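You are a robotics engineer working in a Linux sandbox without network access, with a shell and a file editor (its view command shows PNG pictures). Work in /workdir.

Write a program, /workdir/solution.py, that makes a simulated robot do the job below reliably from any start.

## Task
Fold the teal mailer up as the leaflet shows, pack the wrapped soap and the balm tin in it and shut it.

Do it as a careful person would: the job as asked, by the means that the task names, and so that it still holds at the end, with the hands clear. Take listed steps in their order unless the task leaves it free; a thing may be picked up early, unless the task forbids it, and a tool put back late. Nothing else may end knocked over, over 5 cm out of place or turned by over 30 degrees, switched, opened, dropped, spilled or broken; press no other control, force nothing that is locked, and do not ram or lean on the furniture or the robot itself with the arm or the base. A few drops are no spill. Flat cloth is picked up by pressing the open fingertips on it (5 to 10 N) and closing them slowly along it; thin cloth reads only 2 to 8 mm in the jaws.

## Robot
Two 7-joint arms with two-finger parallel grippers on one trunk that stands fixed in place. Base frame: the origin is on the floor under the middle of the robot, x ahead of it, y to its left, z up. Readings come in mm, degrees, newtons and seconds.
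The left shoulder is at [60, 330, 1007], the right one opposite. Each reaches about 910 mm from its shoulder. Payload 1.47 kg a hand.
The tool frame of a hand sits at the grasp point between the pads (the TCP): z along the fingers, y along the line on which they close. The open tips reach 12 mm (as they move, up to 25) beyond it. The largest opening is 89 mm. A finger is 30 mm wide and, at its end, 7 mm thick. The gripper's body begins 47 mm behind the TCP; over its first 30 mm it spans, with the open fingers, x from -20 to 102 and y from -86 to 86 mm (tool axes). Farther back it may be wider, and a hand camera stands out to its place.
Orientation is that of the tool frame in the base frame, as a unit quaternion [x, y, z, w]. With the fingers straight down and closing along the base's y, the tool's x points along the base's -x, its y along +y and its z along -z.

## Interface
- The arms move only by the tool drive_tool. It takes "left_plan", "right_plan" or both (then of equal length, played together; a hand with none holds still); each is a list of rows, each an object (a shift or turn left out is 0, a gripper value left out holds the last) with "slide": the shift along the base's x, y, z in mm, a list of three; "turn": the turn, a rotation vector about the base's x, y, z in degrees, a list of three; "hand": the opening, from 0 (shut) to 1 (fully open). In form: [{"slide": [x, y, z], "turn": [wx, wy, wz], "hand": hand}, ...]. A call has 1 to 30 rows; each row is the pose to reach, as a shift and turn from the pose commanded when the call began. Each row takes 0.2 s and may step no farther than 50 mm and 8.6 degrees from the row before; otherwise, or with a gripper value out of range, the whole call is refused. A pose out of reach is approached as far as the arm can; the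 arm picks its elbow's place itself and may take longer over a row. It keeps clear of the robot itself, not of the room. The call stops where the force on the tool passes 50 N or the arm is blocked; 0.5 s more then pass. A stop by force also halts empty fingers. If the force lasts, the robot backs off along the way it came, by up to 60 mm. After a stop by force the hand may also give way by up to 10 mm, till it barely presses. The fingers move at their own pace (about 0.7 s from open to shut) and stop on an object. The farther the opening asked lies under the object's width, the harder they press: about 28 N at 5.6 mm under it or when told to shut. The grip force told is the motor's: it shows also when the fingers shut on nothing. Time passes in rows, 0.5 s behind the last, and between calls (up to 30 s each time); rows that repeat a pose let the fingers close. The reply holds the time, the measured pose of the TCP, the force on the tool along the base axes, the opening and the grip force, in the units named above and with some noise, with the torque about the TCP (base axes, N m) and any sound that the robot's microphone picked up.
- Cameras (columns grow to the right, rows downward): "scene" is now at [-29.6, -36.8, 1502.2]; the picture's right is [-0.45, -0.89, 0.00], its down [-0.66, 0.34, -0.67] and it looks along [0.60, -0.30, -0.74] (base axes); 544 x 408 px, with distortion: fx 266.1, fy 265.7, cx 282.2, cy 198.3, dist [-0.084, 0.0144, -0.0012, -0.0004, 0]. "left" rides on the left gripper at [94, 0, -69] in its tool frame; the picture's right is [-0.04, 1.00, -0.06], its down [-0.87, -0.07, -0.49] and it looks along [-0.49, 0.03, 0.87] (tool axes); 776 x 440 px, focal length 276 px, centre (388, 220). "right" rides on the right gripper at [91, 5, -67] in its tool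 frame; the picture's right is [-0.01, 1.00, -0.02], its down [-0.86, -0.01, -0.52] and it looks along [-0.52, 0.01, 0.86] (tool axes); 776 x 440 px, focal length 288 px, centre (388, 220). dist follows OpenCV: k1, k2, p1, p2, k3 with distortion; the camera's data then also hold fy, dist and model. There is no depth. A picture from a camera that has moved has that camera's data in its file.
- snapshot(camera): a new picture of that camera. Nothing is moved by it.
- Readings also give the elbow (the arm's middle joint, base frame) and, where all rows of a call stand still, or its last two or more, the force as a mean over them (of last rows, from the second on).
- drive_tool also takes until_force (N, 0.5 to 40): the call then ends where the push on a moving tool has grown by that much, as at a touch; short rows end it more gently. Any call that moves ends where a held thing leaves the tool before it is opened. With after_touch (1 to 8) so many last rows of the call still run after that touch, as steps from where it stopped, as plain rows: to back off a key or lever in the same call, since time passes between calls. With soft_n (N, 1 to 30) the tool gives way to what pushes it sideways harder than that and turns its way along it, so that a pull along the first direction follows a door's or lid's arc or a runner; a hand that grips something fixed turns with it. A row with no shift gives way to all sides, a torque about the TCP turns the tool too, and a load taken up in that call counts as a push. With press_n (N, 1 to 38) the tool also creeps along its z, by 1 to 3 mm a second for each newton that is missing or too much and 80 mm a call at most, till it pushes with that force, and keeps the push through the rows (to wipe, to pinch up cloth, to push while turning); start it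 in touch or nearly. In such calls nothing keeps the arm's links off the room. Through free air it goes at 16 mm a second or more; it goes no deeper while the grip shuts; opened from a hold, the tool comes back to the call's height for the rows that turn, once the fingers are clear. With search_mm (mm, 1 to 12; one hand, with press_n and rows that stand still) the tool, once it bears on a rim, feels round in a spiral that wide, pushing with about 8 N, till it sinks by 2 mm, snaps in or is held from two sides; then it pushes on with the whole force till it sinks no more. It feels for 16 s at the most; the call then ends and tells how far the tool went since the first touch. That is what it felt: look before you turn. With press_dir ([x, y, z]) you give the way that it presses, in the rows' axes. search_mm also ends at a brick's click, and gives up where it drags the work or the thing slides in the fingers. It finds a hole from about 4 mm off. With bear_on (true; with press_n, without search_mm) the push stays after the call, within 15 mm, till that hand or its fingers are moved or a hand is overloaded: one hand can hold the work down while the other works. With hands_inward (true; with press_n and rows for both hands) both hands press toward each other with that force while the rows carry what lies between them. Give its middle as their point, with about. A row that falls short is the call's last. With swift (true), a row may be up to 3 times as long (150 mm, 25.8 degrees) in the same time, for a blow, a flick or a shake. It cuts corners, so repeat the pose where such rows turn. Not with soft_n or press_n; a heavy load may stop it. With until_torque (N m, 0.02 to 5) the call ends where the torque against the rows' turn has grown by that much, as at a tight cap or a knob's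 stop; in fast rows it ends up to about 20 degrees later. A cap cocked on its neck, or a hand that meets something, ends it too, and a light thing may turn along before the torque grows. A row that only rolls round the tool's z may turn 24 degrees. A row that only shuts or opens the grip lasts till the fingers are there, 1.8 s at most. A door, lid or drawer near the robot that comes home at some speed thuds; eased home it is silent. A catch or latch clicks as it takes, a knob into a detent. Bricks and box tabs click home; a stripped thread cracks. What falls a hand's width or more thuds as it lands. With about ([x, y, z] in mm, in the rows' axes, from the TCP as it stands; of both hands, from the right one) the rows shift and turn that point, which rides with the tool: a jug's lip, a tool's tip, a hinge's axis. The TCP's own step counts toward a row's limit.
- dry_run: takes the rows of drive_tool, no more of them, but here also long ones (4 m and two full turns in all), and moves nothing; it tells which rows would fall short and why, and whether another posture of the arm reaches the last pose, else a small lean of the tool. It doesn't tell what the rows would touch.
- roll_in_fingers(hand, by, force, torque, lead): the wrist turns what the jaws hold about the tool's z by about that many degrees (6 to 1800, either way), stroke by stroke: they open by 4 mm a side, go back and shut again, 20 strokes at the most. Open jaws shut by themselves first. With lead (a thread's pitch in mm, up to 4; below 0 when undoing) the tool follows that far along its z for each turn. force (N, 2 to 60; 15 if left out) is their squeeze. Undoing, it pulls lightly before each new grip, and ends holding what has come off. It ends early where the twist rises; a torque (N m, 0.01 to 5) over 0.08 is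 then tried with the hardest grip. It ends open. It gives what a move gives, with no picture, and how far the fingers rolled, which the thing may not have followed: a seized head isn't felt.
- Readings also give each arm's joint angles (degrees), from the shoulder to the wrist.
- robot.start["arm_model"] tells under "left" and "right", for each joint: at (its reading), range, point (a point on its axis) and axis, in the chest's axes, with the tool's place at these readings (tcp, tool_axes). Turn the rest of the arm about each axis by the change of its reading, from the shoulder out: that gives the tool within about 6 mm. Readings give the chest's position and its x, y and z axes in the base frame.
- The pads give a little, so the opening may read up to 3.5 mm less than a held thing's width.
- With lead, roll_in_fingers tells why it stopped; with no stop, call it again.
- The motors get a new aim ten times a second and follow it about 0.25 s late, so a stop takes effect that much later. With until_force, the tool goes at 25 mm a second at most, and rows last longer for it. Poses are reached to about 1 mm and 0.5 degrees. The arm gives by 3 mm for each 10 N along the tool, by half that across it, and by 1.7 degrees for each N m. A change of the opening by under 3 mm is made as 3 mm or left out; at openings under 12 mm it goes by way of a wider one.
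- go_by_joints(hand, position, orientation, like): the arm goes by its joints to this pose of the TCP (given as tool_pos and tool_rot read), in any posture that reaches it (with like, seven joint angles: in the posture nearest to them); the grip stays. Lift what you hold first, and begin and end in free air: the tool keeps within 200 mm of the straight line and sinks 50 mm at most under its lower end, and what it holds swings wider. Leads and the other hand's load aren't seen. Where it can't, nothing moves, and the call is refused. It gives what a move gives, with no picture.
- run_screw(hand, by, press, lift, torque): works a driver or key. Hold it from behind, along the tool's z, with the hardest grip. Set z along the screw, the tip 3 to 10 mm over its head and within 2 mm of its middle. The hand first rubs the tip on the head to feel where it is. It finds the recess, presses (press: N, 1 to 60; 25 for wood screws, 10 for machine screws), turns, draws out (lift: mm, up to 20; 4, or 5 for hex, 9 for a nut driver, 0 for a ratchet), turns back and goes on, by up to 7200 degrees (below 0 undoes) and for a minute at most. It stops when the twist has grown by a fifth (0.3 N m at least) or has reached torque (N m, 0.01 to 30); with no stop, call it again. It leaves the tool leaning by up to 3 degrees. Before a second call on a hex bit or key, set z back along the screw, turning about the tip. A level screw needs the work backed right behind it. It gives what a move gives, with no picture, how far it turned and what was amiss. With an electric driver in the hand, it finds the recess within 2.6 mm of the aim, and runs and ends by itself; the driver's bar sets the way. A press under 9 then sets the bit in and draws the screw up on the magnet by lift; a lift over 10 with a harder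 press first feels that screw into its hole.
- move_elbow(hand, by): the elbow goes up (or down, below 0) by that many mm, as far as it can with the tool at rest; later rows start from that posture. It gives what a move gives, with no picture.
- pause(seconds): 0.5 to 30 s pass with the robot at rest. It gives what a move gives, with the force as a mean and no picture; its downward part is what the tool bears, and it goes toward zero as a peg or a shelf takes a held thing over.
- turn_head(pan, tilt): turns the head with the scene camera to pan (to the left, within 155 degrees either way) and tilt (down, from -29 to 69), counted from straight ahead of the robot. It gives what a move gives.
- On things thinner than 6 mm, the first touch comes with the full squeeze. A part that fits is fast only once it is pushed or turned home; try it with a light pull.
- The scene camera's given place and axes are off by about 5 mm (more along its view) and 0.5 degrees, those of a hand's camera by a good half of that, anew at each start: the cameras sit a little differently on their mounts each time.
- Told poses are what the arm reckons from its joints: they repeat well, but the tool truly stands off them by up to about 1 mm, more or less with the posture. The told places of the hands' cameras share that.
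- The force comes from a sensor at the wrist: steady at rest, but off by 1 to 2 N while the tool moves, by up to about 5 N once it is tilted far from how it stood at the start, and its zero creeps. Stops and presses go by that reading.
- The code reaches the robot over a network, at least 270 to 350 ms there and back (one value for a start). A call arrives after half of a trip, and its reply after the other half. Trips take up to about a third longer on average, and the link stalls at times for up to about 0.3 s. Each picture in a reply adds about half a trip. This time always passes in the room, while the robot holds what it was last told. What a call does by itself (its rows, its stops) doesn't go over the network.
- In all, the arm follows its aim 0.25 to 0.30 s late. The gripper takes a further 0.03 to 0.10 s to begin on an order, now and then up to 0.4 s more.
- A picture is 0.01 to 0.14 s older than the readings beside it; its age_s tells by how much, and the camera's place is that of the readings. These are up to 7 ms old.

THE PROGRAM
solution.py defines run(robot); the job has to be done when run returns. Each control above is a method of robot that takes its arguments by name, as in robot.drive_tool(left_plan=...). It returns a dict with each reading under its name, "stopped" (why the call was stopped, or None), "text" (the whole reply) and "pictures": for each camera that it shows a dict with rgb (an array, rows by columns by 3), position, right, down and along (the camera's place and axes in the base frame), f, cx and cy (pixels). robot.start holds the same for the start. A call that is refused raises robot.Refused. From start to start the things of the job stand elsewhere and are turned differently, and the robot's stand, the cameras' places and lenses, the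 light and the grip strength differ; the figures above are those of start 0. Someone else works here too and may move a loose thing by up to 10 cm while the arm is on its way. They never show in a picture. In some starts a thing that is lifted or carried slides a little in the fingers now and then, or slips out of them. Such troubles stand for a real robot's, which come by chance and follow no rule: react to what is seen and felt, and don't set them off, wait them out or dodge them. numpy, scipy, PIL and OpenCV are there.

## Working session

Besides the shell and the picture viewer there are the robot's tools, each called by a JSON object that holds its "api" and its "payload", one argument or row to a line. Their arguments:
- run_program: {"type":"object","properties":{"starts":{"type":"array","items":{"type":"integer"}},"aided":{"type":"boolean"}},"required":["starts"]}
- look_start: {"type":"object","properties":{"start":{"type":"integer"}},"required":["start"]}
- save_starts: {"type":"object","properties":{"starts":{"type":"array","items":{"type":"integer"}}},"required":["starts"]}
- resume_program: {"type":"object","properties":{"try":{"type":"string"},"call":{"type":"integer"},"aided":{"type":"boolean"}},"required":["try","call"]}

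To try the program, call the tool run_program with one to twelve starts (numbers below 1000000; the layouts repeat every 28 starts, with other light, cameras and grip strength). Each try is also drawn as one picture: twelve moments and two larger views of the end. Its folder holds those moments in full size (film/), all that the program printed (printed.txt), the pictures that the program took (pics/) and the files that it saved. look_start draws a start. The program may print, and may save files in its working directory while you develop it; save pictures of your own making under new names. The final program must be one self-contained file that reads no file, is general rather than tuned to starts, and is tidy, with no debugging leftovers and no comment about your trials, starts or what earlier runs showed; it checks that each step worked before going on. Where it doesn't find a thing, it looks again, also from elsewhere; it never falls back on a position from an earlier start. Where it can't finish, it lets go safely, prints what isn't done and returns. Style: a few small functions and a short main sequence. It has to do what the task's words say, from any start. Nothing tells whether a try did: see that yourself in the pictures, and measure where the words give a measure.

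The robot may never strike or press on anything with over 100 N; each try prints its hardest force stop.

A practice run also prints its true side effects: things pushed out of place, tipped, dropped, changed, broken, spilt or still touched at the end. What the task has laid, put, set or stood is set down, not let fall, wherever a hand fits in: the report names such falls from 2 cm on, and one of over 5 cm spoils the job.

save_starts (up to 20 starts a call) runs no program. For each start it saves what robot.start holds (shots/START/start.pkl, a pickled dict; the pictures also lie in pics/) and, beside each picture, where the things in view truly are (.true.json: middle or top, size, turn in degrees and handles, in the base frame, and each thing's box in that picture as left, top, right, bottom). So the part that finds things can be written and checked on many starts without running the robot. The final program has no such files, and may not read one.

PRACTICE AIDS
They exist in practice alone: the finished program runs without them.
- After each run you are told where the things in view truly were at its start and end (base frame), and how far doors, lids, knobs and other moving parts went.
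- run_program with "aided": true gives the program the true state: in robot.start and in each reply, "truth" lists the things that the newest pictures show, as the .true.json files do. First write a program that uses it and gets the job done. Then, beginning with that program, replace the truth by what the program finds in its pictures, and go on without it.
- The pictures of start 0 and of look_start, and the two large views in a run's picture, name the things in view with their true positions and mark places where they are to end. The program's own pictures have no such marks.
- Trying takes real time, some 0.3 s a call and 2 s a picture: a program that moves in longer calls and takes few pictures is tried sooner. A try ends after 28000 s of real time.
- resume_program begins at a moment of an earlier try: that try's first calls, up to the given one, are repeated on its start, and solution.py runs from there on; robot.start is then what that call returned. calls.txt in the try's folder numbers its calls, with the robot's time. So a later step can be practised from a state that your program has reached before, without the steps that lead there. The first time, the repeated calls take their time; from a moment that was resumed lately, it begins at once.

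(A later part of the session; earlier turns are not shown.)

```bash
cd /workdir && ls && cat mk.sh pp.sh
```

```text
dev
mk.sh
pics
pp.sh
runs
shots
solution.py
start0
cd /workdir; cat dev/kin.py dev/base2.py dev/steps.py dev/e1.py > solution.py
# print a run's log without the settled wall angles
sed -E 's/ (bw|fw|lbe|lfe|liw|low|lwt|rbe|rfe|riw|row|rwt)=(87|88|89|90|91|92)//g' runs/$1_*/printed.txt
```

```bash
cd /workdir && cat dev/kin.py dev/base2.py
```

```text
import numpy as np
from scipy.spatial.transform import Rotation as Rot
class Chain:
    def __init__(s,start,h):
        m=start['arm_model'][h]
        s.q0=np.array(m['at']); s.lim=np.array(m['range']); s.axis=np.array(m['axis'],float)
        s.axis/=np.linalg.norm(s.axis,axis=1)[:,None]
        o=np.array(start['chest position'])
        s.point=np.array(m['point'])+o; s.tcp=np.array(m['tcp'])+o; s.R0=np.array(m['tool_axes']).T
        s.K=[np.cross(np.eye(3),a) for a in s.axis]
    def fk(s,q):
        R=np.eye(3); t=np.zeros(3); P=[];W=[]
        for a,K,p,d in zip(s.axis,s.K,s.point,np.radians(q-s.q0)):
            P.append(R@p+t); W.append(R@a)
            Q=np.eye(3)+np.sin(d)*K+(1-np.cos(d))*K@K
            t=t+R@(p-Q@p); R=R@Q
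        return R@s.tcp+t,R@s.R0,np.array(P),np.array(W)
    def ik(s,p,R,q,pref=None,w=(0,0,1,0,.3,0,0.05),it=60):
        q=np.array(q,float); Rm=R.as_matrix(); w=np.array(w); pref=np.zeros(7) if pref is None else np.array(pref)
        for i in range(it):
            x,Q,P,W=s.fk(q)
            e=np.r_[(p-x)/300,Rot.from_matrix(Rm@Q.T).as_rotvec()]
            J=np.vstack([np.cross(W,x-P).T/300,W.T])
            Ji=J.T@np.linalg.inv(J@J.T+1e-3*np.eye(6))
            dq=Ji@e+(i<it-8)*0.3*(np.eye(7)-np.linalg.pinv(J)@J)@(w*np.radians(pref-q))
            dq*=min(1,0.4/(np.abs(dq).max()+1e-9))
            q=np.clip(q+np.degrees(dq),s.lim[:,0]+2,s.lim[:,1]-2); q[3]=max(q[3],28)
        return q,np.linalg.norm(e)*300
import pickle,re
A=lambda *v: np.array(v,float)
cs=lambda a:np.cos(np.radians(a)); sn=lambda a:np.sin(np.radians(a))
HAND={1:'right',-1:'left'}
def tip_reach(opening):
    y=opening/2-8.95
    return np.sqrt(55**2-y*y)-30.0
def rotz(a): return Rot.from_euler('z',a,degrees=True)
def tcp(v):
    """v: tips' middle xyz, camera azimuth, lean towards x and y, opening"""
    R=Rot.from_rotvec([-v[5],v[4],0],degrees=True)*rotz(v[3])*Rot.from_euler('x',180,degrees=True)
    return v[:3]-R.apply([0,0,tip_reach(max(v[6],0))]),R
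class Bot:
    def __init__(s,robot):
        s.r=robot; s.last=robot.start; s.cmd={}; s.v={}; s.T={}; s.verbose=False
        if 'left_tool_pos' not in s.last: s.last=robot.pause(seconds=0.5)
        s.note(robot.start)
        s.o=np.zeros(3); s.yaw=0
        if 'arm_model' in robot.start: s.ch={k:Chain(robot.start,h) for k,h in HAND.items()}
        for k in HAND: s.sync(k)
    def note(s,r):
        s.fresh=set()
        tr=r.get('truth') or []
        if isinstance(tr,dict): tr=tr.get('things',[])
        for t in tr: s.T[t['name']]=t; s.fresh.add(t['name'])
    def read(s,k,n): return np.array(s.last[HAND[k]+'_'+n],float)
    def sync(s,k,turn=True):
        p=s.read(k,'tool_pos'); R=Rot.from_quat(s.read(k,'tool_rot')) if turn else s.cmd[k][1]
        s.cmd[k]=(p,R)
        up=-R.apply([0,0,1]); h=np.hypot(*up[:2]); lean=up[:2]/max(h,1e-9)*np.degrees(np.arctan2(h,up[2]))
        x=(Rot.from_rotvec([lean[1],-lean[0],0],degrees=True)*R).apply([1,0,0])
        az=np.degrees(np.arctan2(p[1]+330*k,p[0]-60)) if k not in s.v else s.v[k][3]
        cam=az+(np.degrees(np.arctan2(x[1],x[0]))-az+180)%360-180
        o=s.v[k][6] if k in s.v else float(s.read(k,'opening'))*(s.read(k,'opening')>1)
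        s.v[k]=np.r_[p+R.apply([0,0,tip_reach(o)]),cam,lean,o]
    def W(s,k,p,cam,lean=(0,0),o=0):
        """pose of hand k, written as for the right hand"""
        F=rotz(s.yaw)
        return np.r_[s.o+F.apply([k*p[0],p[1],p[2]]),s.yaw+90+k*(cam-90),F.apply([k*lean[0],lean[1],0])[:2],o]
    def tip(s,k):
        p=s.read(k,'tool_pos')+Rot.from_quat(s.read(k,'tool_rot')).apply([0,0,tip_reach(s.read(k,'opening'))])
        return rotz(-s.yaw).apply(p-s.o)*(k,1,1)
    def force(s,k): return rotz(-s.yaw).apply(s.read(k,'ft_force'))*(k,1,1)
    def go(s,k,*path,**kw): return s.move({k:path},**kw)
    def move(s,paths,step=30,deg=8,tag='',**kw):
        N=max(len(v) for v in paths.values())
        rows={k:[s.v[k]] for k in paths}
        for i in range(N):
            d={k:v[min(i,len(v)-1)]-rows[k][-1] for k,v in paths.items()}
            n=int(np.ceil(max([1]+[max(np.linalg.norm(e[:3])/step,(abs(e[3])+np.linalg.norm(e[4:6]))/deg) for e in d.values()])))
            for k in rows: rows[k]+=[rows[k][-1]+d[k]*j/n for j in range(1,n+1)]
        a=1
        while a<len(next(iter(rows.values()))):
            plan={}
            for k in rows:
                p0,R0=s.cmd[k]; L=plan[HAND[k]+'_plan']=[]
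                for v,u in zip(rows[k][a:a+30],rows[k][a-1:]):
                    p,R=tcp(v); L.append(dict(slide=(p-p0).tolist(),turn=(R*R0.inv()).as_rotvec(degrees=True).tolist()))
                    if abs(v[6]-u[6])>1e-6: L[-1]['hand']=float(np.clip(v[6]/88.8,0,1))
            s.last=s.r.drive_tool(**plan,**kw); s.note(s.last)
            odd=[l for l in s.last['text'].split('\n') if not l.startswith(('left_','right_','chest','head','clock','left joints','right joints','stops so far','hardest press')) and 'changed by as much' not in l and 'push stays' not in l]
            for k in rows:
                s.v[k]=rows[k][a:a+30][-1]; s.cmd[k]=tcp(s.v[k])
                if s.last['stopped'] or 'press_n' in kw: s.sync(k,False)
            if odd: print('   !',' | '.join(odd)[:260])
            if 'left the tool' in (s.last['stopped'] or ''):
                a+=int(re.search(r'in row (\d+)',s.last['text']).group(1))-1; continue
            a+=30
            if any('leant' in l or 'reach' in l for l in odd) or (s.last['stopped'] and 'until_force' not in kw): s.verbose=True; s.say('EXIT',list(rows)); raise SystemExit
            if s.last['stopped']: break
        if tag: s.say(tag,list(rows))
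        return s.last
    def say(s,tag,ks=()):
        ab=lambda n:''.join(w[0] for w in n.split()[2:])
        print(f"{s.last.get('clock')} {tag}",*[f"{HAND[k][0]}{np.round(s.tip(k),1).tolist()} F{np.round(s.force(k),1).tolist()} o{s.read(k,'opening'):.0f}".replace(', ',',')+(f" q{np.round(s.read(k,'joint angles')).astype(int).tolist()}".replace(', ',',') if s.verbose else '') for k in ks],
          ' '.join(f"{ab(n)}={s.T[n]['now']:.0f}" for n in sorted(s.fresh) if 'now' in s.T[n] and n.startswith('teal') and abs(s.T[n]['now'])>=1),
          *([f"M{s.T['teal mailer']['centre']} {s.T['teal mailer']['yaw']} t{s.T['teal mailer']['tilt']}".replace('.0','').replace(', ',',')] if 'teal mailer' in s.fresh else []))
    def pause(s,t,tag='',ks=()):
        s.last=s.r.pause(seconds=t); s.note(s.last)
        if tag: s.say(tag,ks)
    def snap(s,c,name=None):
        r=s.r.snapshot(camera=c); s.note(r)
        if name: pickle.dump((r,{k:v for k,v in s.last.items() if k!='pictures'}),open(name+'.pkl','wb'))
        return r
    def joints(s,k,v):
        p,R=tcp(v); az=np.degrees(np.arctan2(p[1]+330*k,p[0]-60))
        q,e=s.ch[k].ik(p,R,[k*az,10,0,110,0,60,-k*(v[3]-az)])
        s.last=s.r.go_by_joints(hand=HAND[k],position=p.tolist(),orientation=R.as_quat().tolist(),like=q.tolist()); s.note(s.last); s.v[k]=np.r_[v[:6],s.v[k][6]]; s.sync(k)
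        print('joints',k,q.round().tolist(),round(e,1),s.read(k,'joint angles').round().tolist(),s.last['stopped'])
    def fr(s):
        m=s.T['teal mailer']; s.o=A(*m['centre'][:2],m['foot_top_z'][0]); s.yaw=m['yaw']
    def ang(s,n): return s.T['teal mailer '+n]['now']
    def up(s,k,z,**kw):
        v=s.v[k].copy(); v[2]=s.o[2]+z; s.go(k,v,**kw); s.sync(k)
    def travel(s,k,v,z):
        if s.v[k][2]<s.o[2]+z-5: s.up(k,z)
        b=v.copy(); b[2]=max(b[2],s.o[2]+z)
        s.go(k,b,b,v,v); s.sync(k)
    def hold(s,k,p,cam,lean,z=100,o=0,n=35):
        s.travel(k,s.W(k,A(*p)+(0,0,14),cam,lean,o),z)
        s.go(k,s.W(k,A(*p)-(0,0,8),cam,lean,o),step=1.5,until_force=3)
        s.go(k,*[s.v[k]]*10,press_n=n,press_dir=[0,0,-1],bear_on=True,soft_n=2)
        s.go(k,*[s.v[k]]*3,press_n=n,press_dir=[0,0,-1],bear_on=True,tag='hold')
    def release(s,k,z=100):
        s.go(k,*[s.v[k]]*8,press_n=1,press_dir=[0,0,-1],soft_n=1,tag='released'); s.up(k,z)
    def look(s,tag='look'): s.snap('scene'); s.fr(); s.say(tag)
```

```bash
cd /workdir && cat dev/steps.py
```

```text
def shift(v,d): return v+np.r_[d,0,0,0,0]
DOWN=dict(press_dir=[0,0,-1],bear_on=True)
class Flap:
    def __init__(s,b,k,hinge,out,R,cam,lean=(0,0)):
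        s.b,s.k,s.h,s.u,s.R,s.cam,s.lean=b,k,A(*hinge,0),A(*out,0),R,cam,A(*lean); s.z0=0; s.off=0
    def at(s,x,z,l=0): return s.b.W(s.k,s.h+s.u*(x+15+s.off)+(0,0,z+s.z0),s.cam,s.lean*l)
    def pose(s,a,d,pre):
        x,z=(s.R*cs(a),s.R*sn(a)-d) if a<=90 else ((s.R-d)*cs(a),(s.R-d)*sn(a))
        return s.at(x+1.5*sn(a)-pre,max(z+1.5*(1-cs(a)),min(d,1)),np.clip((a-35)/25,0,1))
    def pry(s,N,top):
        b,k=s.b,s.k; u=s.at(1,0)[:3]-s.at(0,0)[:3]
        b.travel(k,s.at(s.R+8,6),80)
        b.go(k,s.at(s.R+8,-6),step=1,until_force=2)
        b.go(k,b.v[k],b.v[k],shift(b.v[k],-u*(8+N*.5)),step=1,press_n=3,**DOWN,tag='slide')
        for j in range(3):
            f=b.force(k)@s.u
            if f>N-1: break
            b.go(k,shift(b.v[k],-u*(N+1-f)*.7),step=.7,press_n=3,**DOWN,tag='slide')
        s.z0=b.tip(k)[2]; s.off=(b.tip(k)-s.h)@s.u-15-s.R
        for a0 in (0,top/2): b.go(k,*[b.v[k]+s.pose(a,0,0)-s.pose(a0,0,0) for a in a0+np.linspace(0,top/2,14)[1:]],tag='pry')
        b.pause(3)
        b.go(k,s.at(s.R+16,s.R*sn(top/2)),s.at(s.R+16,8),step=10); b.sync(k); b.say('let go')
    def swing(s,a0,a1,d,pre,step=None,tag='swing'):
        aa=np.linspace(a0,a1,int(abs(a1-a0)/3)+2)
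        s.b.go(s.k,*[s.pose(a,d,np.interp(a,(15,50),(pre,2))) for a in aa],step=step or s.R/15,tag=tag)
def back(b):
    f=Flap(b,1,(104,56.5),(0,1),153,75,(15,0))
    f.pry(8,34)
    b.go(1,f.at(f.R+5,1),step=3); f.swing(1,45,5,6); f.swing(45,88,5,6); b.pause(3)
    b.go(1,*[f.pose(a,5,0) for a in range(80,39,-10)],f.at(165,85),step=25,tag='rel')
    b.release(-1); b.hold(-1,(185,0,3),270,(15,-15)); b.look()
    f.off=0
    b.travel(1,f.at(160,50),50)
    f.swing(36,90,32,2); f.swing(90,125,32,2)
    for a in (130,135,140,145): f.swing(a-5,a,32,2)
    b.pause(8,'held',[1])
    b.go(1,*[f.pose(a,32,0) for a in range(140,59,-10)],step=25,tag='rel'); b.look()
def ear(b,k,e):
    ori=(-15,(28,-26)) if e>0 else (0,(15,0))
    Q=lambda x,y,z=24:b.W(k,(x,e*y,z),*ori)
    b.go(k,Q(180,90,65),Q(160,90),Q(136,90)); b.sync(k); b.verbose=True; b.say('behind',[k]); b.verbose=False
    b.go(k,Q(136,70),Q(133,52),Q(121,37),Q(105,26),step=7,tag='90')
    b.go(k,Q(88,23),Q(80,26),step=5,tag='80')
    b.go(k,Q(75,29),step=3,tag='75')
    b.pause(5,'held',[k])
    b.go(k,Q(95,15),Q(140,10,35),Q(175,10,70),step=20,tag='rel')
def side(b,k,h=45):
    v=b.v[-k].copy(); b.go(-k,shift(v,(0,0,h)),step=8,tag='box up')
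    def P(a,r,d): return b.W(k,(93+15+r*cs(a),0,h+r*sn(a)-d),0)
    b.travel(k,P(0,137,12),120)
    b.go(k,P(0,119,12),step=2,tag='push')
    for a0,a1 in ((0,12),(12,24),(24,36),(36,48),(48,70),(70,90),(90,100),(100,108)):
        b.go(k,*[P(a,np.interp(a,(0,40,70),(119,118,118)),np.interp(a,(45,90),(12,18))) for a in np.arange(a0+2,a1+1,2)],tag='swing')
    b.pause(3,'held',[k])
    b.go(k,*[P(a,125,18) for a in range(100,29,-10)],P(30,150,0),step=25,tag='rel')
    b.go(-k,v,step=8,tag='box down')
def roll(b,k,cam=270,lean=(0,0),y=0):
    Q=lambda x,z,o=45:b.W(k,(x,y,z),cam,lean,o)
    def face(f,r=38):
        a=min(90,.65*f); return 93-7*sn(a)-r*sn(f)+1.5*cs(f),60+7*cs(a)+r*cs(f)+1.5*sn(f)+15*sn(-lean[1])
    b.up(k,125); b.go(k,Q(185,125,0),Q(185,90,0)); b.sync(k); b.verbose=True; b.say('',[k]); b.verbose=False
    b.go(k,Q(150,100,0),Q(120,106,0),Q(125,108),Q(125,108),step=8,tag='up')
    b.go(k,*[Q(face(f)[0]+29,face(f)[1]) for f in range(0,46,15)],step=5,tag='45')
    b.go(k,*[Q(face(f)[0]+29,face(f)[1]) for f in range(60,91,15)],step=5,tag='90')
    for f in range(105,151,15):
        x,z=face(f); b.go(k,Q((x+97)/2,z,97-x),step=4,tag=f'{f}')
    b.go(k,Q(82,9,31),step=3,tag='low')
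    b.go(k,Q(84,9,24),Q(86,9,17),Q(88,9,10),*[Q(89,9,0)]*3,tag='pinch')
    b.go(k,*[Q(89.5,9,12.5)]*3,tag='ease')
    b.go(k,*[Q(89.5,9,24)]*3,Q(89.5,75,24),tag='up')
def seat(b,k):
    Q=lambda x,z,o=0:b.W(k,(x,0,z),270,(0,0),o)
    b.go(k,*[Q(87,75)]*3,Q(87,69)); b.go(k,Q(87,55),step=1,until_force=3,tag='touch')
    b.go(k,*[b.v[k]]*6,press_n=8,**DOWN,tag='seat 8')
    b.go(k,*[b.v[k]]*6,press_n=16,press_dir=[0,0,-1],tag='seat 16')
    b.up(k,80)
def hold_wall(b,k):
    Q=lambda x,z,o=0:b.W(k,(x,-10,z),270,(0,-4),o)
    b.go(k,Q(89.5,130,30),*[Q(89.5,80,30)]*3,Q(89.5,25,30),step=15); b.go(k,*[Q(89.5,25,0)]*4,tag='gripped')
def let_wall(b,k):
    v=b.v[k].copy(); v[6]=30; b.go(k,*[v]*4,b.W(k,(90,-20,75),270,(0,-4),30),b.W(k,(120,-20,130),260,(0,-4),30),step=15)
def wing(b,k):
    Q=lambda x,y,z=103:b.W(k,(x,y,z),250,(15,-8),0)
    b.go(k,Q(170,0,120),Q(170,95),Q(120,92)); b.sync(k); b.verbose=True; b.say('behind',[k]); b.verbose=False
    for p in ((124,60),(124,38),(110,22),(97,15),(75,10),(66,13),(61,16)): b.go(k,Q(*p),step=5,tag='wing')
    b.pause(6,'held',[k])
    b.go(k,Q(75,0),Q(110,-15),Q(130,-15,130),step=15,tag='rel')
def hold_ears(b,k):
    Q=lambda x,z,o:b.W(k,(x,0,z),270,(0,0),o)
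    b.go(k,Q(98,120,22),Q(98,70,22),Q(98,70,22)); b.go(k,Q(98,18,22),step=8,tag='at ears')
    b.go(k,*[Q(98,17,0)]*4,tag='pinch'); b.go(k,Q(90,17,0),step=3)
    b.go(k,Q(90,0,0),step=1.5,until_force=12,tag='down')
    b.go(k,*[b.v[k]]*8,press_n=25,press_dir=[0,0,-1],bear_on=True,soft_n=2)
    b.go(k,*[b.v[k]]*3,press_n=25,press_dir=[0,0,-1],bear_on=True,tag='hold')
def spin(b,k,cam,z=165):
    b.up(k,z); v=b.W(k,(150,0,z),cam); u=v.copy(); u[3]=b.v[k][3]; b.go(k,u); b.joints(k,v)
def hold_front(b,k):
    Q=lambda z,o=0:b.W(k,(55+(z-32)*.1,-56.5,z),0,(15,0),o)
    b.go(k,*[Q(80,30)]*3,Q(32,30),step=12); b.go(k,*[Q(32,0)]*4,tag='gripped')
def let_front(b,k):
    v=b.v[k].copy(); v[6]=30; b.go(k,*[v]*4,b.W(k,(62,-58,75),0,(15,0),30),b.W(k,(150,-58,110),0,(5,0),30),step=15)
def wing_pose(b,k,a,s=68,o=0,x=82,w=33):
    return b.W(k,(x,56.5-s*sn(a)-w*cs(a),60+s*cs(a)-w*sn(a)),270,(0,-a),o)
def on_tuck(a,t,r,off=1.5):
    return A(56.5-108.7*sn(a)-r*sn(a+t)+off*cs(a+t),60.3+108.7*cs(a)+r*cs(a+t)+off*sn(a+t))
def tuck_bend(b,k):
    P=lambda a,t,r,o,x=15:b.W(k,(x,*on_tuck(a,t,r,0)),0,(0,-(a+t)),o)
    b.go(k,P(4,0,14,40,130),P(4,0,14,40),step=20); b.go(k,*[P(4,0,14,0)]*4,tag='pinch')
    b.go(k,P(0,18,14,0),P(-4,36,14,0),deg=3,tag='tilt'); b.pause(3); b.snap('scene'); b.say('')
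    b.go(k,P(0,18,14,0),*[P(0,18,14,30)]*3,P(0,18,68,30),tag='off'); b.snap('scene'); b.say('')
    Q=lambda y,z:b.W(k,(15,y,z),-45,(0,0),30)
    b.go(k,Q(39,232)); b.go(k,Q(38,216),step=2,tag='on edge')
    for t0 in (30,50,70): b.go(k,*[Q(*on_tuck(0,t,53,0)) for t in range(t0,t0+21,4)],tag=f't{t0+20}')
    for t0 in (90,105,120): b.go(k,*[Q(*on_tuck(0,t,30)-(26,0)) for t in range(t0+3,t0+16,3)],tag=f't{t0+15}')
    b.pause(5,'held',[k])
    b.go(k,*[Q(*on_tuck(0,t,32)-(26,0)) for t in range(120,59,-15)],b.W(k,(130,0,200),0,(10,0),0),tag='rel')
def drag(b):
    def P(k,a,x,s=85,L=4,w=4):
        return b.W(k,(x+15*cs(L),56.5-s*sn(a)-w-2,60+s*cs(a)-15*sn(L)),-8,(L,0),0)
    both=lambda *L,**kw:b.move({k:[P(k,*p) for p in L] for k in HAND},**kw)
    both((12,115),(12,92),tag='beside'); both((12,82.5),step=2,tag='in')
    def rel(a0,aa,**kw):
        mid=(b.cmd[-1][0]-b.cmd[1][0])/2
        b.move({k:[b.v[k]+P(k,a,83)-P(k,a0,83) for a in aa] for k in HAND},press_n=10,hands_inward=True,about=mid.tolist(),**kw)
    rel(3,[3]*4,tag='squeeze')
    a0=15
    for a in (35,55,74): rel(a0,np.linspace(a0,a,6)[1:],tag=f'a{a}'); a0=a
    b.pause(5); b.snap('scene'); b.say('held',[1,-1])
    b.move({k:[b.v[k]+P(k,0,110)-P(k,0,83) for a in (0,)] for k in HAND},step=3,tag='rel')
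def hold_top(b,k):
    b.hold(k,(101,25,62),0,(0,0),z=80,n=20)
def tuck(b,k):
    Q=lambda y,z:b.W(k,(0,y,z),0,(10,0),0)
    b.go(k,b.W(k,(130,-20,215),0,(10,0),0),Q(*on_tuck(30,0,50)))
    for a in range(40,91,10):
        b.go(k,*[Q(*on_tuck(x,0,50)) for x in (a-8,a-6,a-4,a-2,a)],tag=f'a{a}')
        if b.force(k)[2]>8: return
def tuck_in(b,k):
    def Q(a,t,r=35):
        y,z=on_tuck(a,t,r); l=np.interp(a+t,(95,150),(0,15))
        return b.W(k,(0,y-7*cs(l),z-7*sn(l)),0,(3,-l),0)
    b.go(k,Q(84,0,43),Q(84,0),step=3)
    for a,t in ((88,0),(87,20),(85,45),(82,62),(76,72),(65,82),(56,90),(55,115),(62,112),(68,106)):
        b.go(k,Q(a,t),step=3,tag=f'{a} {t}')
        if np.linalg.norm(b.force(k))>20: return
    b.go(k,b.W(k,(0,-75,72),0,(3,-15),0),b.W(k,(0,-75,125),0,(3,0),0),tag='off')
    for a in (65,75,82,88): y,z=on_tuck(a,0,-12); b.go(k,b.W(k,(0,y+7,z),0,(3,0),0),step=5,tag=f'lid {a}')
    b.go(k,*[b.v[k]]*10,press_n=10,press_dir=[0,0,-1],tag='home'); b.pause(3)
    b.up(k,120); b.snap('scene'); b.say('up')
def from_rot(tip,R,o,near):
    up=-R.apply([0,0,1]); h=np.hypot(*up[:2]); lean=up[:2]/max(h,1e-9)*np.degrees(np.arctan2(h,up[2]))
    x=(Rot.from_rotvec([lean[1],-lean[0],0],degrees=True)*R).apply([1,0,0])
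    return np.r_[tip,near+(np.degrees(np.arctan2(x[1],x[0]))-near+180)%360-180,lean,o]
def pack(b,name,cam,e):
    t=b.T[name]; w=min(t['size'][:2]); c=A(*t['centre'][:2],b.o[2])
    G=lambda z,o:np.r_[c+(0,0,z),cam,9*cs(cam),9*sn(cam),o]
    b.joints(1,G(150,0)); b.go(1,G(60,w+18),G(40,w+18),G(4.5,w+18),step=12); b.go(1,*[G(4.5,w-6)]*4,tag='grip')
    b.go(1,G(150,w-6),step=20)
    Q=lambda x,z,l,o=w-6,y=4:b.W(1,(e*x,y,z),270,(-e*l,-9),o)
    b.joints(1,Q(e*170,150,0,y=-20))
    L=11+4*e; x=64.5+3.5*e-w/2; z=7.5+w/2*sn(L)
    b.go(1,Q(x-14,100,L,y=-10),Q(x-12,70,L,y=0),tag='over'); b.go(1,Q(x,z+5,L),step=8,tag='in')
    b.go(1,Q(x,z-4,L),step=1,until_force=3,tag='down')
    v=b.v[1].copy(); v[6]=w+5; b.go(1,v,v,v,tag='open'); b.go(1,Q(x-14,80,L,w+5,0),Q(x-14,100,L,w+5,-10),Q(e*170,150,0,w+5,-20),step=15,tag='out')
def hold_wall(b,k):
    Q=lambda z,o=0,x=89.5:b.W(k,(x,-33-(z-42)*.14,z),270,(0,-8),o)
    b.go(k,Q(100,30,140),Q(80,30),Q(80,30)); b.go(k,Q(42,30),step=10); b.go(k,*[Q(42,0)]*4,tag='gripped')
def let_wall(b,k):
    v=b.v[k].copy(); v[6]=24; b.go(k,*[v]*3,b.W(k,(90,-38,75),270,(0,-8),24),b.W(k,(150,-38,90),270,(0,-8),24),step=15)
def tuck_bend(b,k):
    Q=lambda y,z:b.W(k,(15,y,z),270,(0,0),0)
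    y=on_tuck(3,0,53)[0]
    b.go(k,b.W(k,(150,0,200),270),b.W(k,(130,y,232),270),Q(y,232)); b.go(k,Q(y,215),step=1,until_force=3,tag='on edge')
    for a in (10,18,26): b.go(k,*[Q(*on_tuck(x,0,51,0)) for x in (a-6,a-4,a-2,a)],tag=f'a{a}')
    for t in (20,40,60): b.go(k,*[Q(*on_tuck(26,x,51,0)) for x in (t-15,t-10,t-5,t)],tag=f't{t}')
    for a,t in ((24,80),(22,95),(20,110),(18,120),(16,130)): b.go(k,Q(*on_tuck(a,t,36)-(15,0)),step=3,tag=f't{t}')
    b.pause(5,'held',[k])
    b.go(k,*[Q(*on_tuck(18,t,38)-(15,0)) for t in range(120,59,-15)],b.W(k,(15,-50,190),270),b.W(k,(150,-20,190),270),tag='rel')
def hold_top(b,k):
    Q=lambda z:b.W(k,(101,25,z),0,(8,0),0)
    b.go(k,Q(82),Q(67)); b.go(k,Q(55),step=1,until_force=3,tag='touch')
    b.go(k,*[b.v[k]]*6,press_n=25,**DOWN,tag='hold')
def tuck_in(b,k):
    def Q(a,t,r=35):
        y,z=on_tuck(a,t,r); l=np.interp(a+t,(95,150),(0,15))
        return b.W(k,(-10,y-7*cs(l),z-7*sn(l)),0,(6,-l),0)
    b.go(k,b.W(k,(125,-30,165),0,(4,0),0),Q(25,72))
    for a in (40,52,64): b.go(k,*[Q(x,72) for x in (a-9,a-6,a-3,a)],tag=f'a{a}')
    for a,t in ((63,82),(60,95),(57,114),(62,112),(68,106)):
        b.go(k,Q(a,t),step=3,tag=f'{a} {t}')
        if np.linalg.norm(b.force(k))>20: raise SystemExit
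    b.go(k,b.W(k,(-10,-75,72),0,(6,-15),0),b.W(k,(20,-75,125),0,(6,0),0),tag='off')
def shut(b,k):
    for a in (65,75,82,87): y,z=on_tuck(a,0,-12); b.go(k,b.W(k,(0,y+7,z),0,(0,0),0),step=5,tag=f'lid {a}',until_force=15)
    b.go(k,*[b.v[k]]*10,press_n=10,press_dir=[0,0,-1],tag='home'); b.pause(3)
    b.up(k,120); b.snap('scene'); b.say('up')
def tuck_in(b,k):
    Q=lambda rear,front,z:b.W(k,(0,(rear+front)/2,z),0,(0,0),rear-front)
    b.go(k,b.W(k,(130,-10,170),0,(0,0),88),Q(34,-54,170))
    for p in ((34,-54,125),(34,-54,97),(26,-48,88),(20,-44,84),(18,-44,80),(17,-45,76),(16,-46,72),(14,-48,68),(12,-50,65)):
        b.go(k,Q(*p),Q(*p),step=5,tag=f'{p}')
        if np.linalg.norm(b.force(k))>20: raise SystemExit
    b.go(k,*[Q(14,-66,66)]*2,Q(14,-66,150),*[Q(-30,-30,150)]*4,tag='off')
def shut(b,k):
    b.go(k,*[b.W(k,(0,*on_tuck(a,0,-12)+(7,0)),0,(0,0),0) for a in (65,75,82,92)],step=3,tag='lid',until_force=10)
    b.go(k,*[b.v[k]]*15,press_n=12,press_dir=[0,0,-1],tag='home'); b.pause(3)
    b.up(k,120); b.snap('scene'); b.say('up')
```

```bash
cd /workdir && cat dev/model.py dev/vis.py dev/coll.py; sed -n '/^def run/,$p' runs/027_start16/solution.py
```

```text
def rect(x0, x1, y0, y1):
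    return [(x0, y0), (x1, y0), (x1, y1), (x0, y1)]


def mirrored(half):
    return half + [(-x, y) for x, y in half[::-1]]


# The cut of the card. name: (parent, direction from its crease outwards, place of the crease, outline)
PANELS = {
    'base': (None, (0, 1), 0, rect(-93, 93, -56.5, 56.5)),
    'front': ('base', (0, -1), 56.5, mirrored([(4, -104.5), (9, -108.5), (11, -114.7), (90, -114.7), (90, -56.5)])),
    'back': ('base', (0, 1), 56.5, rect(-90, 90, 56.5, 115.3)),
    'lid': ('back', (0, 1), 115.3, rect(-82, 82, 115.3, 224)),
    'tuck': ('lid', (0, 1), 224, mirrored([(77, 224), (77, 257), (74.3, 267), (67, 274.3), (57, 277)])),
}
for k in (1, -1):
    for name, parent, crease, outline in [
        ('front ear', 'front', 90, [(90, -60), (141.5, -60), (141.5, -97), (116, -111.5), (90, -112)]),
        ('back ear', 'back', 90, [(90, 60), (141.5, 60), (141.5, 97), (116, 111.5), (90, 112)]),
        ('outer', 'base', 93, rect(93, 151.5, -57.5, 57.5)),
        ('top', ('outer', k), 151.5, rect(151.5, 158.5, -55, 55)),
        ('inner', ('top', k), 158.5, [(158.5, -53), (215, -50), (215, 50), (158.5, 53)]),
        ('wing', 'lid', 82, [(82, 118), (89, 118.7), (99, 123), (111, 133), (121, 146), (132, 164), (132, 200), (82, 216)]),
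    ]:
        PANELS[name, k] = (parent, (k, 0), crease, [(k * x, y) for x, y in outline])


def placings(angles):
    """For each panel the turn and shift that take it from the flat card to its folded place."""
    out = {None: (np.eye(3), np.zeros(3))}
    for name, (parent, (ux, uy), crease, _) in PANELS.items():
        turn = Rot.from_rotvec(np.radians(angles.get(name, 0)) * np.array([uy, -ux, 0])).as_matrix()
        point = np.array([ux * crease, uy * crease, 1.5])
        R, t = out[parent]
        out[name] = (R @ turn, t + R @ (point - turn @ point))
    return out
import numpy as np, cv2, pickle
def proj(c,P):
    d=np.asarray(P,float)-c['position']
    z=d@c['along']; x=d@c['right']/z; y=d@c['down']/z
    if 'dist' in c:
        k1,k2,p1,p2,k3=c['dist']; r2=x*x+y*y; k=1+k1*r2+k2*r2**2+k3*r2**3
        x,y=x*k+2*p1*x*y+p2*(r2+2*x*x), y*k+p1*(r2+2*y*y)+2*p2*x*y
    u=c['cx']+c['f']*x; v=c['cy']+c.get('fy',c['f'])*y
    u=np.where(z>1,u,-1e4)
    return np.stack([u,v],-1)
def ortho(c,centre,yaw,z,xr,yr,s):
    a=np.radians(yaw); X=np.array([np.cos(a),np.sin(a),0]); Y=np.array([-np.sin(a),np.cos(a),0])
    xs=np.arange(xr[0],xr[1],1/s); ys=np.arange(yr[1],yr[0],-1/s)
    gx,gy=np.meshgrid(xs,ys)
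    P=np.array([centre[0],centre[1],z])+gx[...,None]*X+gy[...,None]*Y
    uv=proj(c,P).astype(np.float32)-0.5
    return cv2.remap(c['rgb'],uv[...,0],uv[...,1],cv2.INTER_CUBIC)
def load(f,cam):
    return pickle.load(open(f,'rb'))[0]['pictures'][cam]
import json,glob
def truth(s):
    seen={}
    for f in glob.glob(f'/workdir/shots/{s}/pics/*.true.json'):
        for t in json.load(open(f))['things']: seen[t['name']]=t
    return seen
def start(s): return pickle.load(open(f'/workdir/shots/{s}/start.pkl','rb'))
import numpy as np, cv2
from scipy.spatial.transform import Rotation as Rot
from scipy.spatial import cKDTree
exec(open('/workdir/dev/kin.py').read()); exec(open('/workdir/dev/base2.py').read()); exec(open('/workdir/dev/model.py').read())
def box(x,y,z,s=3):
    g=np.stack(np.meshgrid(*[np.linspace(a,b,int(abs(b-a)/s)+2) for a,b in(x,y,z)],indexing='ij'),-1)
    return np.vstack([g[i].reshape(-1,3) for i in(0,-1)]+[g[:,i].reshape(-1,3) for i in(0,-1)]+[g[:,:,i].reshape(-1,3) for i in(0,-1)])
from functools import lru_cache
@lru_cache(None)
def hand(o):
    t=tip_reach(o); h=o/2
    fing=np.vstack([box((-15,15),(s*h,s*(h+w)),(t-a,t-b),2) for s in(1,-1) for w,a,b in((6.5,0,8),(12.5,8,42))])
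    body=[box((-15,15),(s*h,s*(h+w)),(t-a,t-b),2) for s in(1,-1) for w,a,b in((16,40,43),(19,43,46),(22,46,49),(25,49,52),(28,52,55),(33,55,70))]
    body+=[box((-60,-30),(-12,12),(-118,-150))]
    body+=[box((-21,21),(-47,47),(-47,-80)),box((-37,37),(-50,50),(-80,-150))]
    a=np.linspace(0,6.28,60); body+=[np.c_[45*np.cos(a),45*np.sin(a),0*a+z] for z in range(-150,-290,-5)]
    return dict(finger=fing,body=np.vstack(body),cam=np.vstack([box((78,105),(-25,25),(-55,-88)),box((30,90),(-15,15),(-85,-130))]))
def hpts(k,p,cam,lean=(0,0),o=0):
    p,R=tcp(np.r_[k*p[0],p[1],p[2],90+k*(cam-90),k*lean[0],lean[1],o])
    return {n:p+R.apply(v) for n,v in hand(o).items()}
FL={}
for n,(_,_,_,o) in PANELS.items():
    o=np.array(o,np.float32); g=np.stack(np.meshgrid(np.arange(-216,217,2.),np.arange(-116,280,2.)),-1).reshape(-1,2)
    g=g[(g>=o.min(0)-1).all(1)&(g<=o.max(0)+1).all(1)]
    g=g[[cv2.pointPolygonTest(o,tuple(map(float,q)),False)>=0 for q in g]]; FL[n]=np.c_[g,0*g[:,0]+1.5]
def check(tag,ang,*hands,thr=12):
    T=placings(ang); out=[]; H=[hpts(*h) for h in hands]
    for h,hp in zip(hands,H):
        for part,P in hp.items():
            tr=cKDTree(P)
            if P[:,2].min()<thr and part!='finger': out.append(f'{h[0]}{part}-table {P[:,2].min():.0f}')
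            for n in PANELS:
                d=tr.query(FL[n]@T[n][0].T+T[n][1],distance_upper_bound=thr+2)[0].min()-1.5
                if d<thr: out.append(f"{h[0]}{part}-{n if isinstance(n,str) else n[0]+str(n[1])} {d:.0f}")
    if len(H)==2: out.append('hands %.0f'%cKDTree(np.vstack(list(H[0].values()))).query(np.vstack(list(H[1].values()))[::3])[0].min())
    print(tag,'; '.join(out))
def run(robot):
    b=Bot(robot); b.snap('scene'); b.fr(); W=b.W
    k=-1; P=lambda y,z:W(k,(22,y-15,z),270); z0=0
    Y=rotz(b.yaw).apply([0,1,0])
    b.go(k,P(-122,40),P(-122,10)); b.go(k,P(-122,1.5),P(-118,1.5),step=3,tag='low')
    b.go(k,*[b.v[k]]*8,press_n=9,press_dir=Y.tolist(),bear_on=True,tag='press')
    for j in range(3):
        b.go(k,b.v[k]+A(0,0,9,0,0,0,0),step=1.5,press_n=9,press_dir=Y.tolist(),bear_on=True,tag='lift')
    arc=lambda a:P(-56.5-58.5*cs(a)-1.5*sn(a),z0+58.5*sn(a)-6)
    b.go(k,*[arc(a) for a in range(45,61,5)],step=3,tag='60')
    b.go(k,P(-58,47),step=5,tag='90')
    if b.ang('front wall')<50: return
    for a in(110,125,130,135,140): b.go(k,P(-56.5-46*cs(a)-1.5*sn(a),1.5+46*sn(a)-1.5*cs(a)),step=4,tag=f'a{a}')
    b.pause(8,'held',[k,1])
    b.go(k,P(-60,50),P(-100,50),step=10,tag='rel')
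    b.up(-1,100); b.up(1,100); b.snap('scene'); b.say(''); b.fr()
    k=1; P=lambda y,z:W(k,(100,y+15,z),90,(15,0))
    b.travel(k,P(222,8),100)
    b.hold(-1,(35,25,3),270,(15,-15))
    b.go(k,P(222,-6),step=1,until_force=2,tag='table'); z0=b.tip(k)[2]; b.verbose=False
    b.go(k,P(222,z0+1),P(217,z0+.5),tag='free')
    b.snap('right','r1')
```

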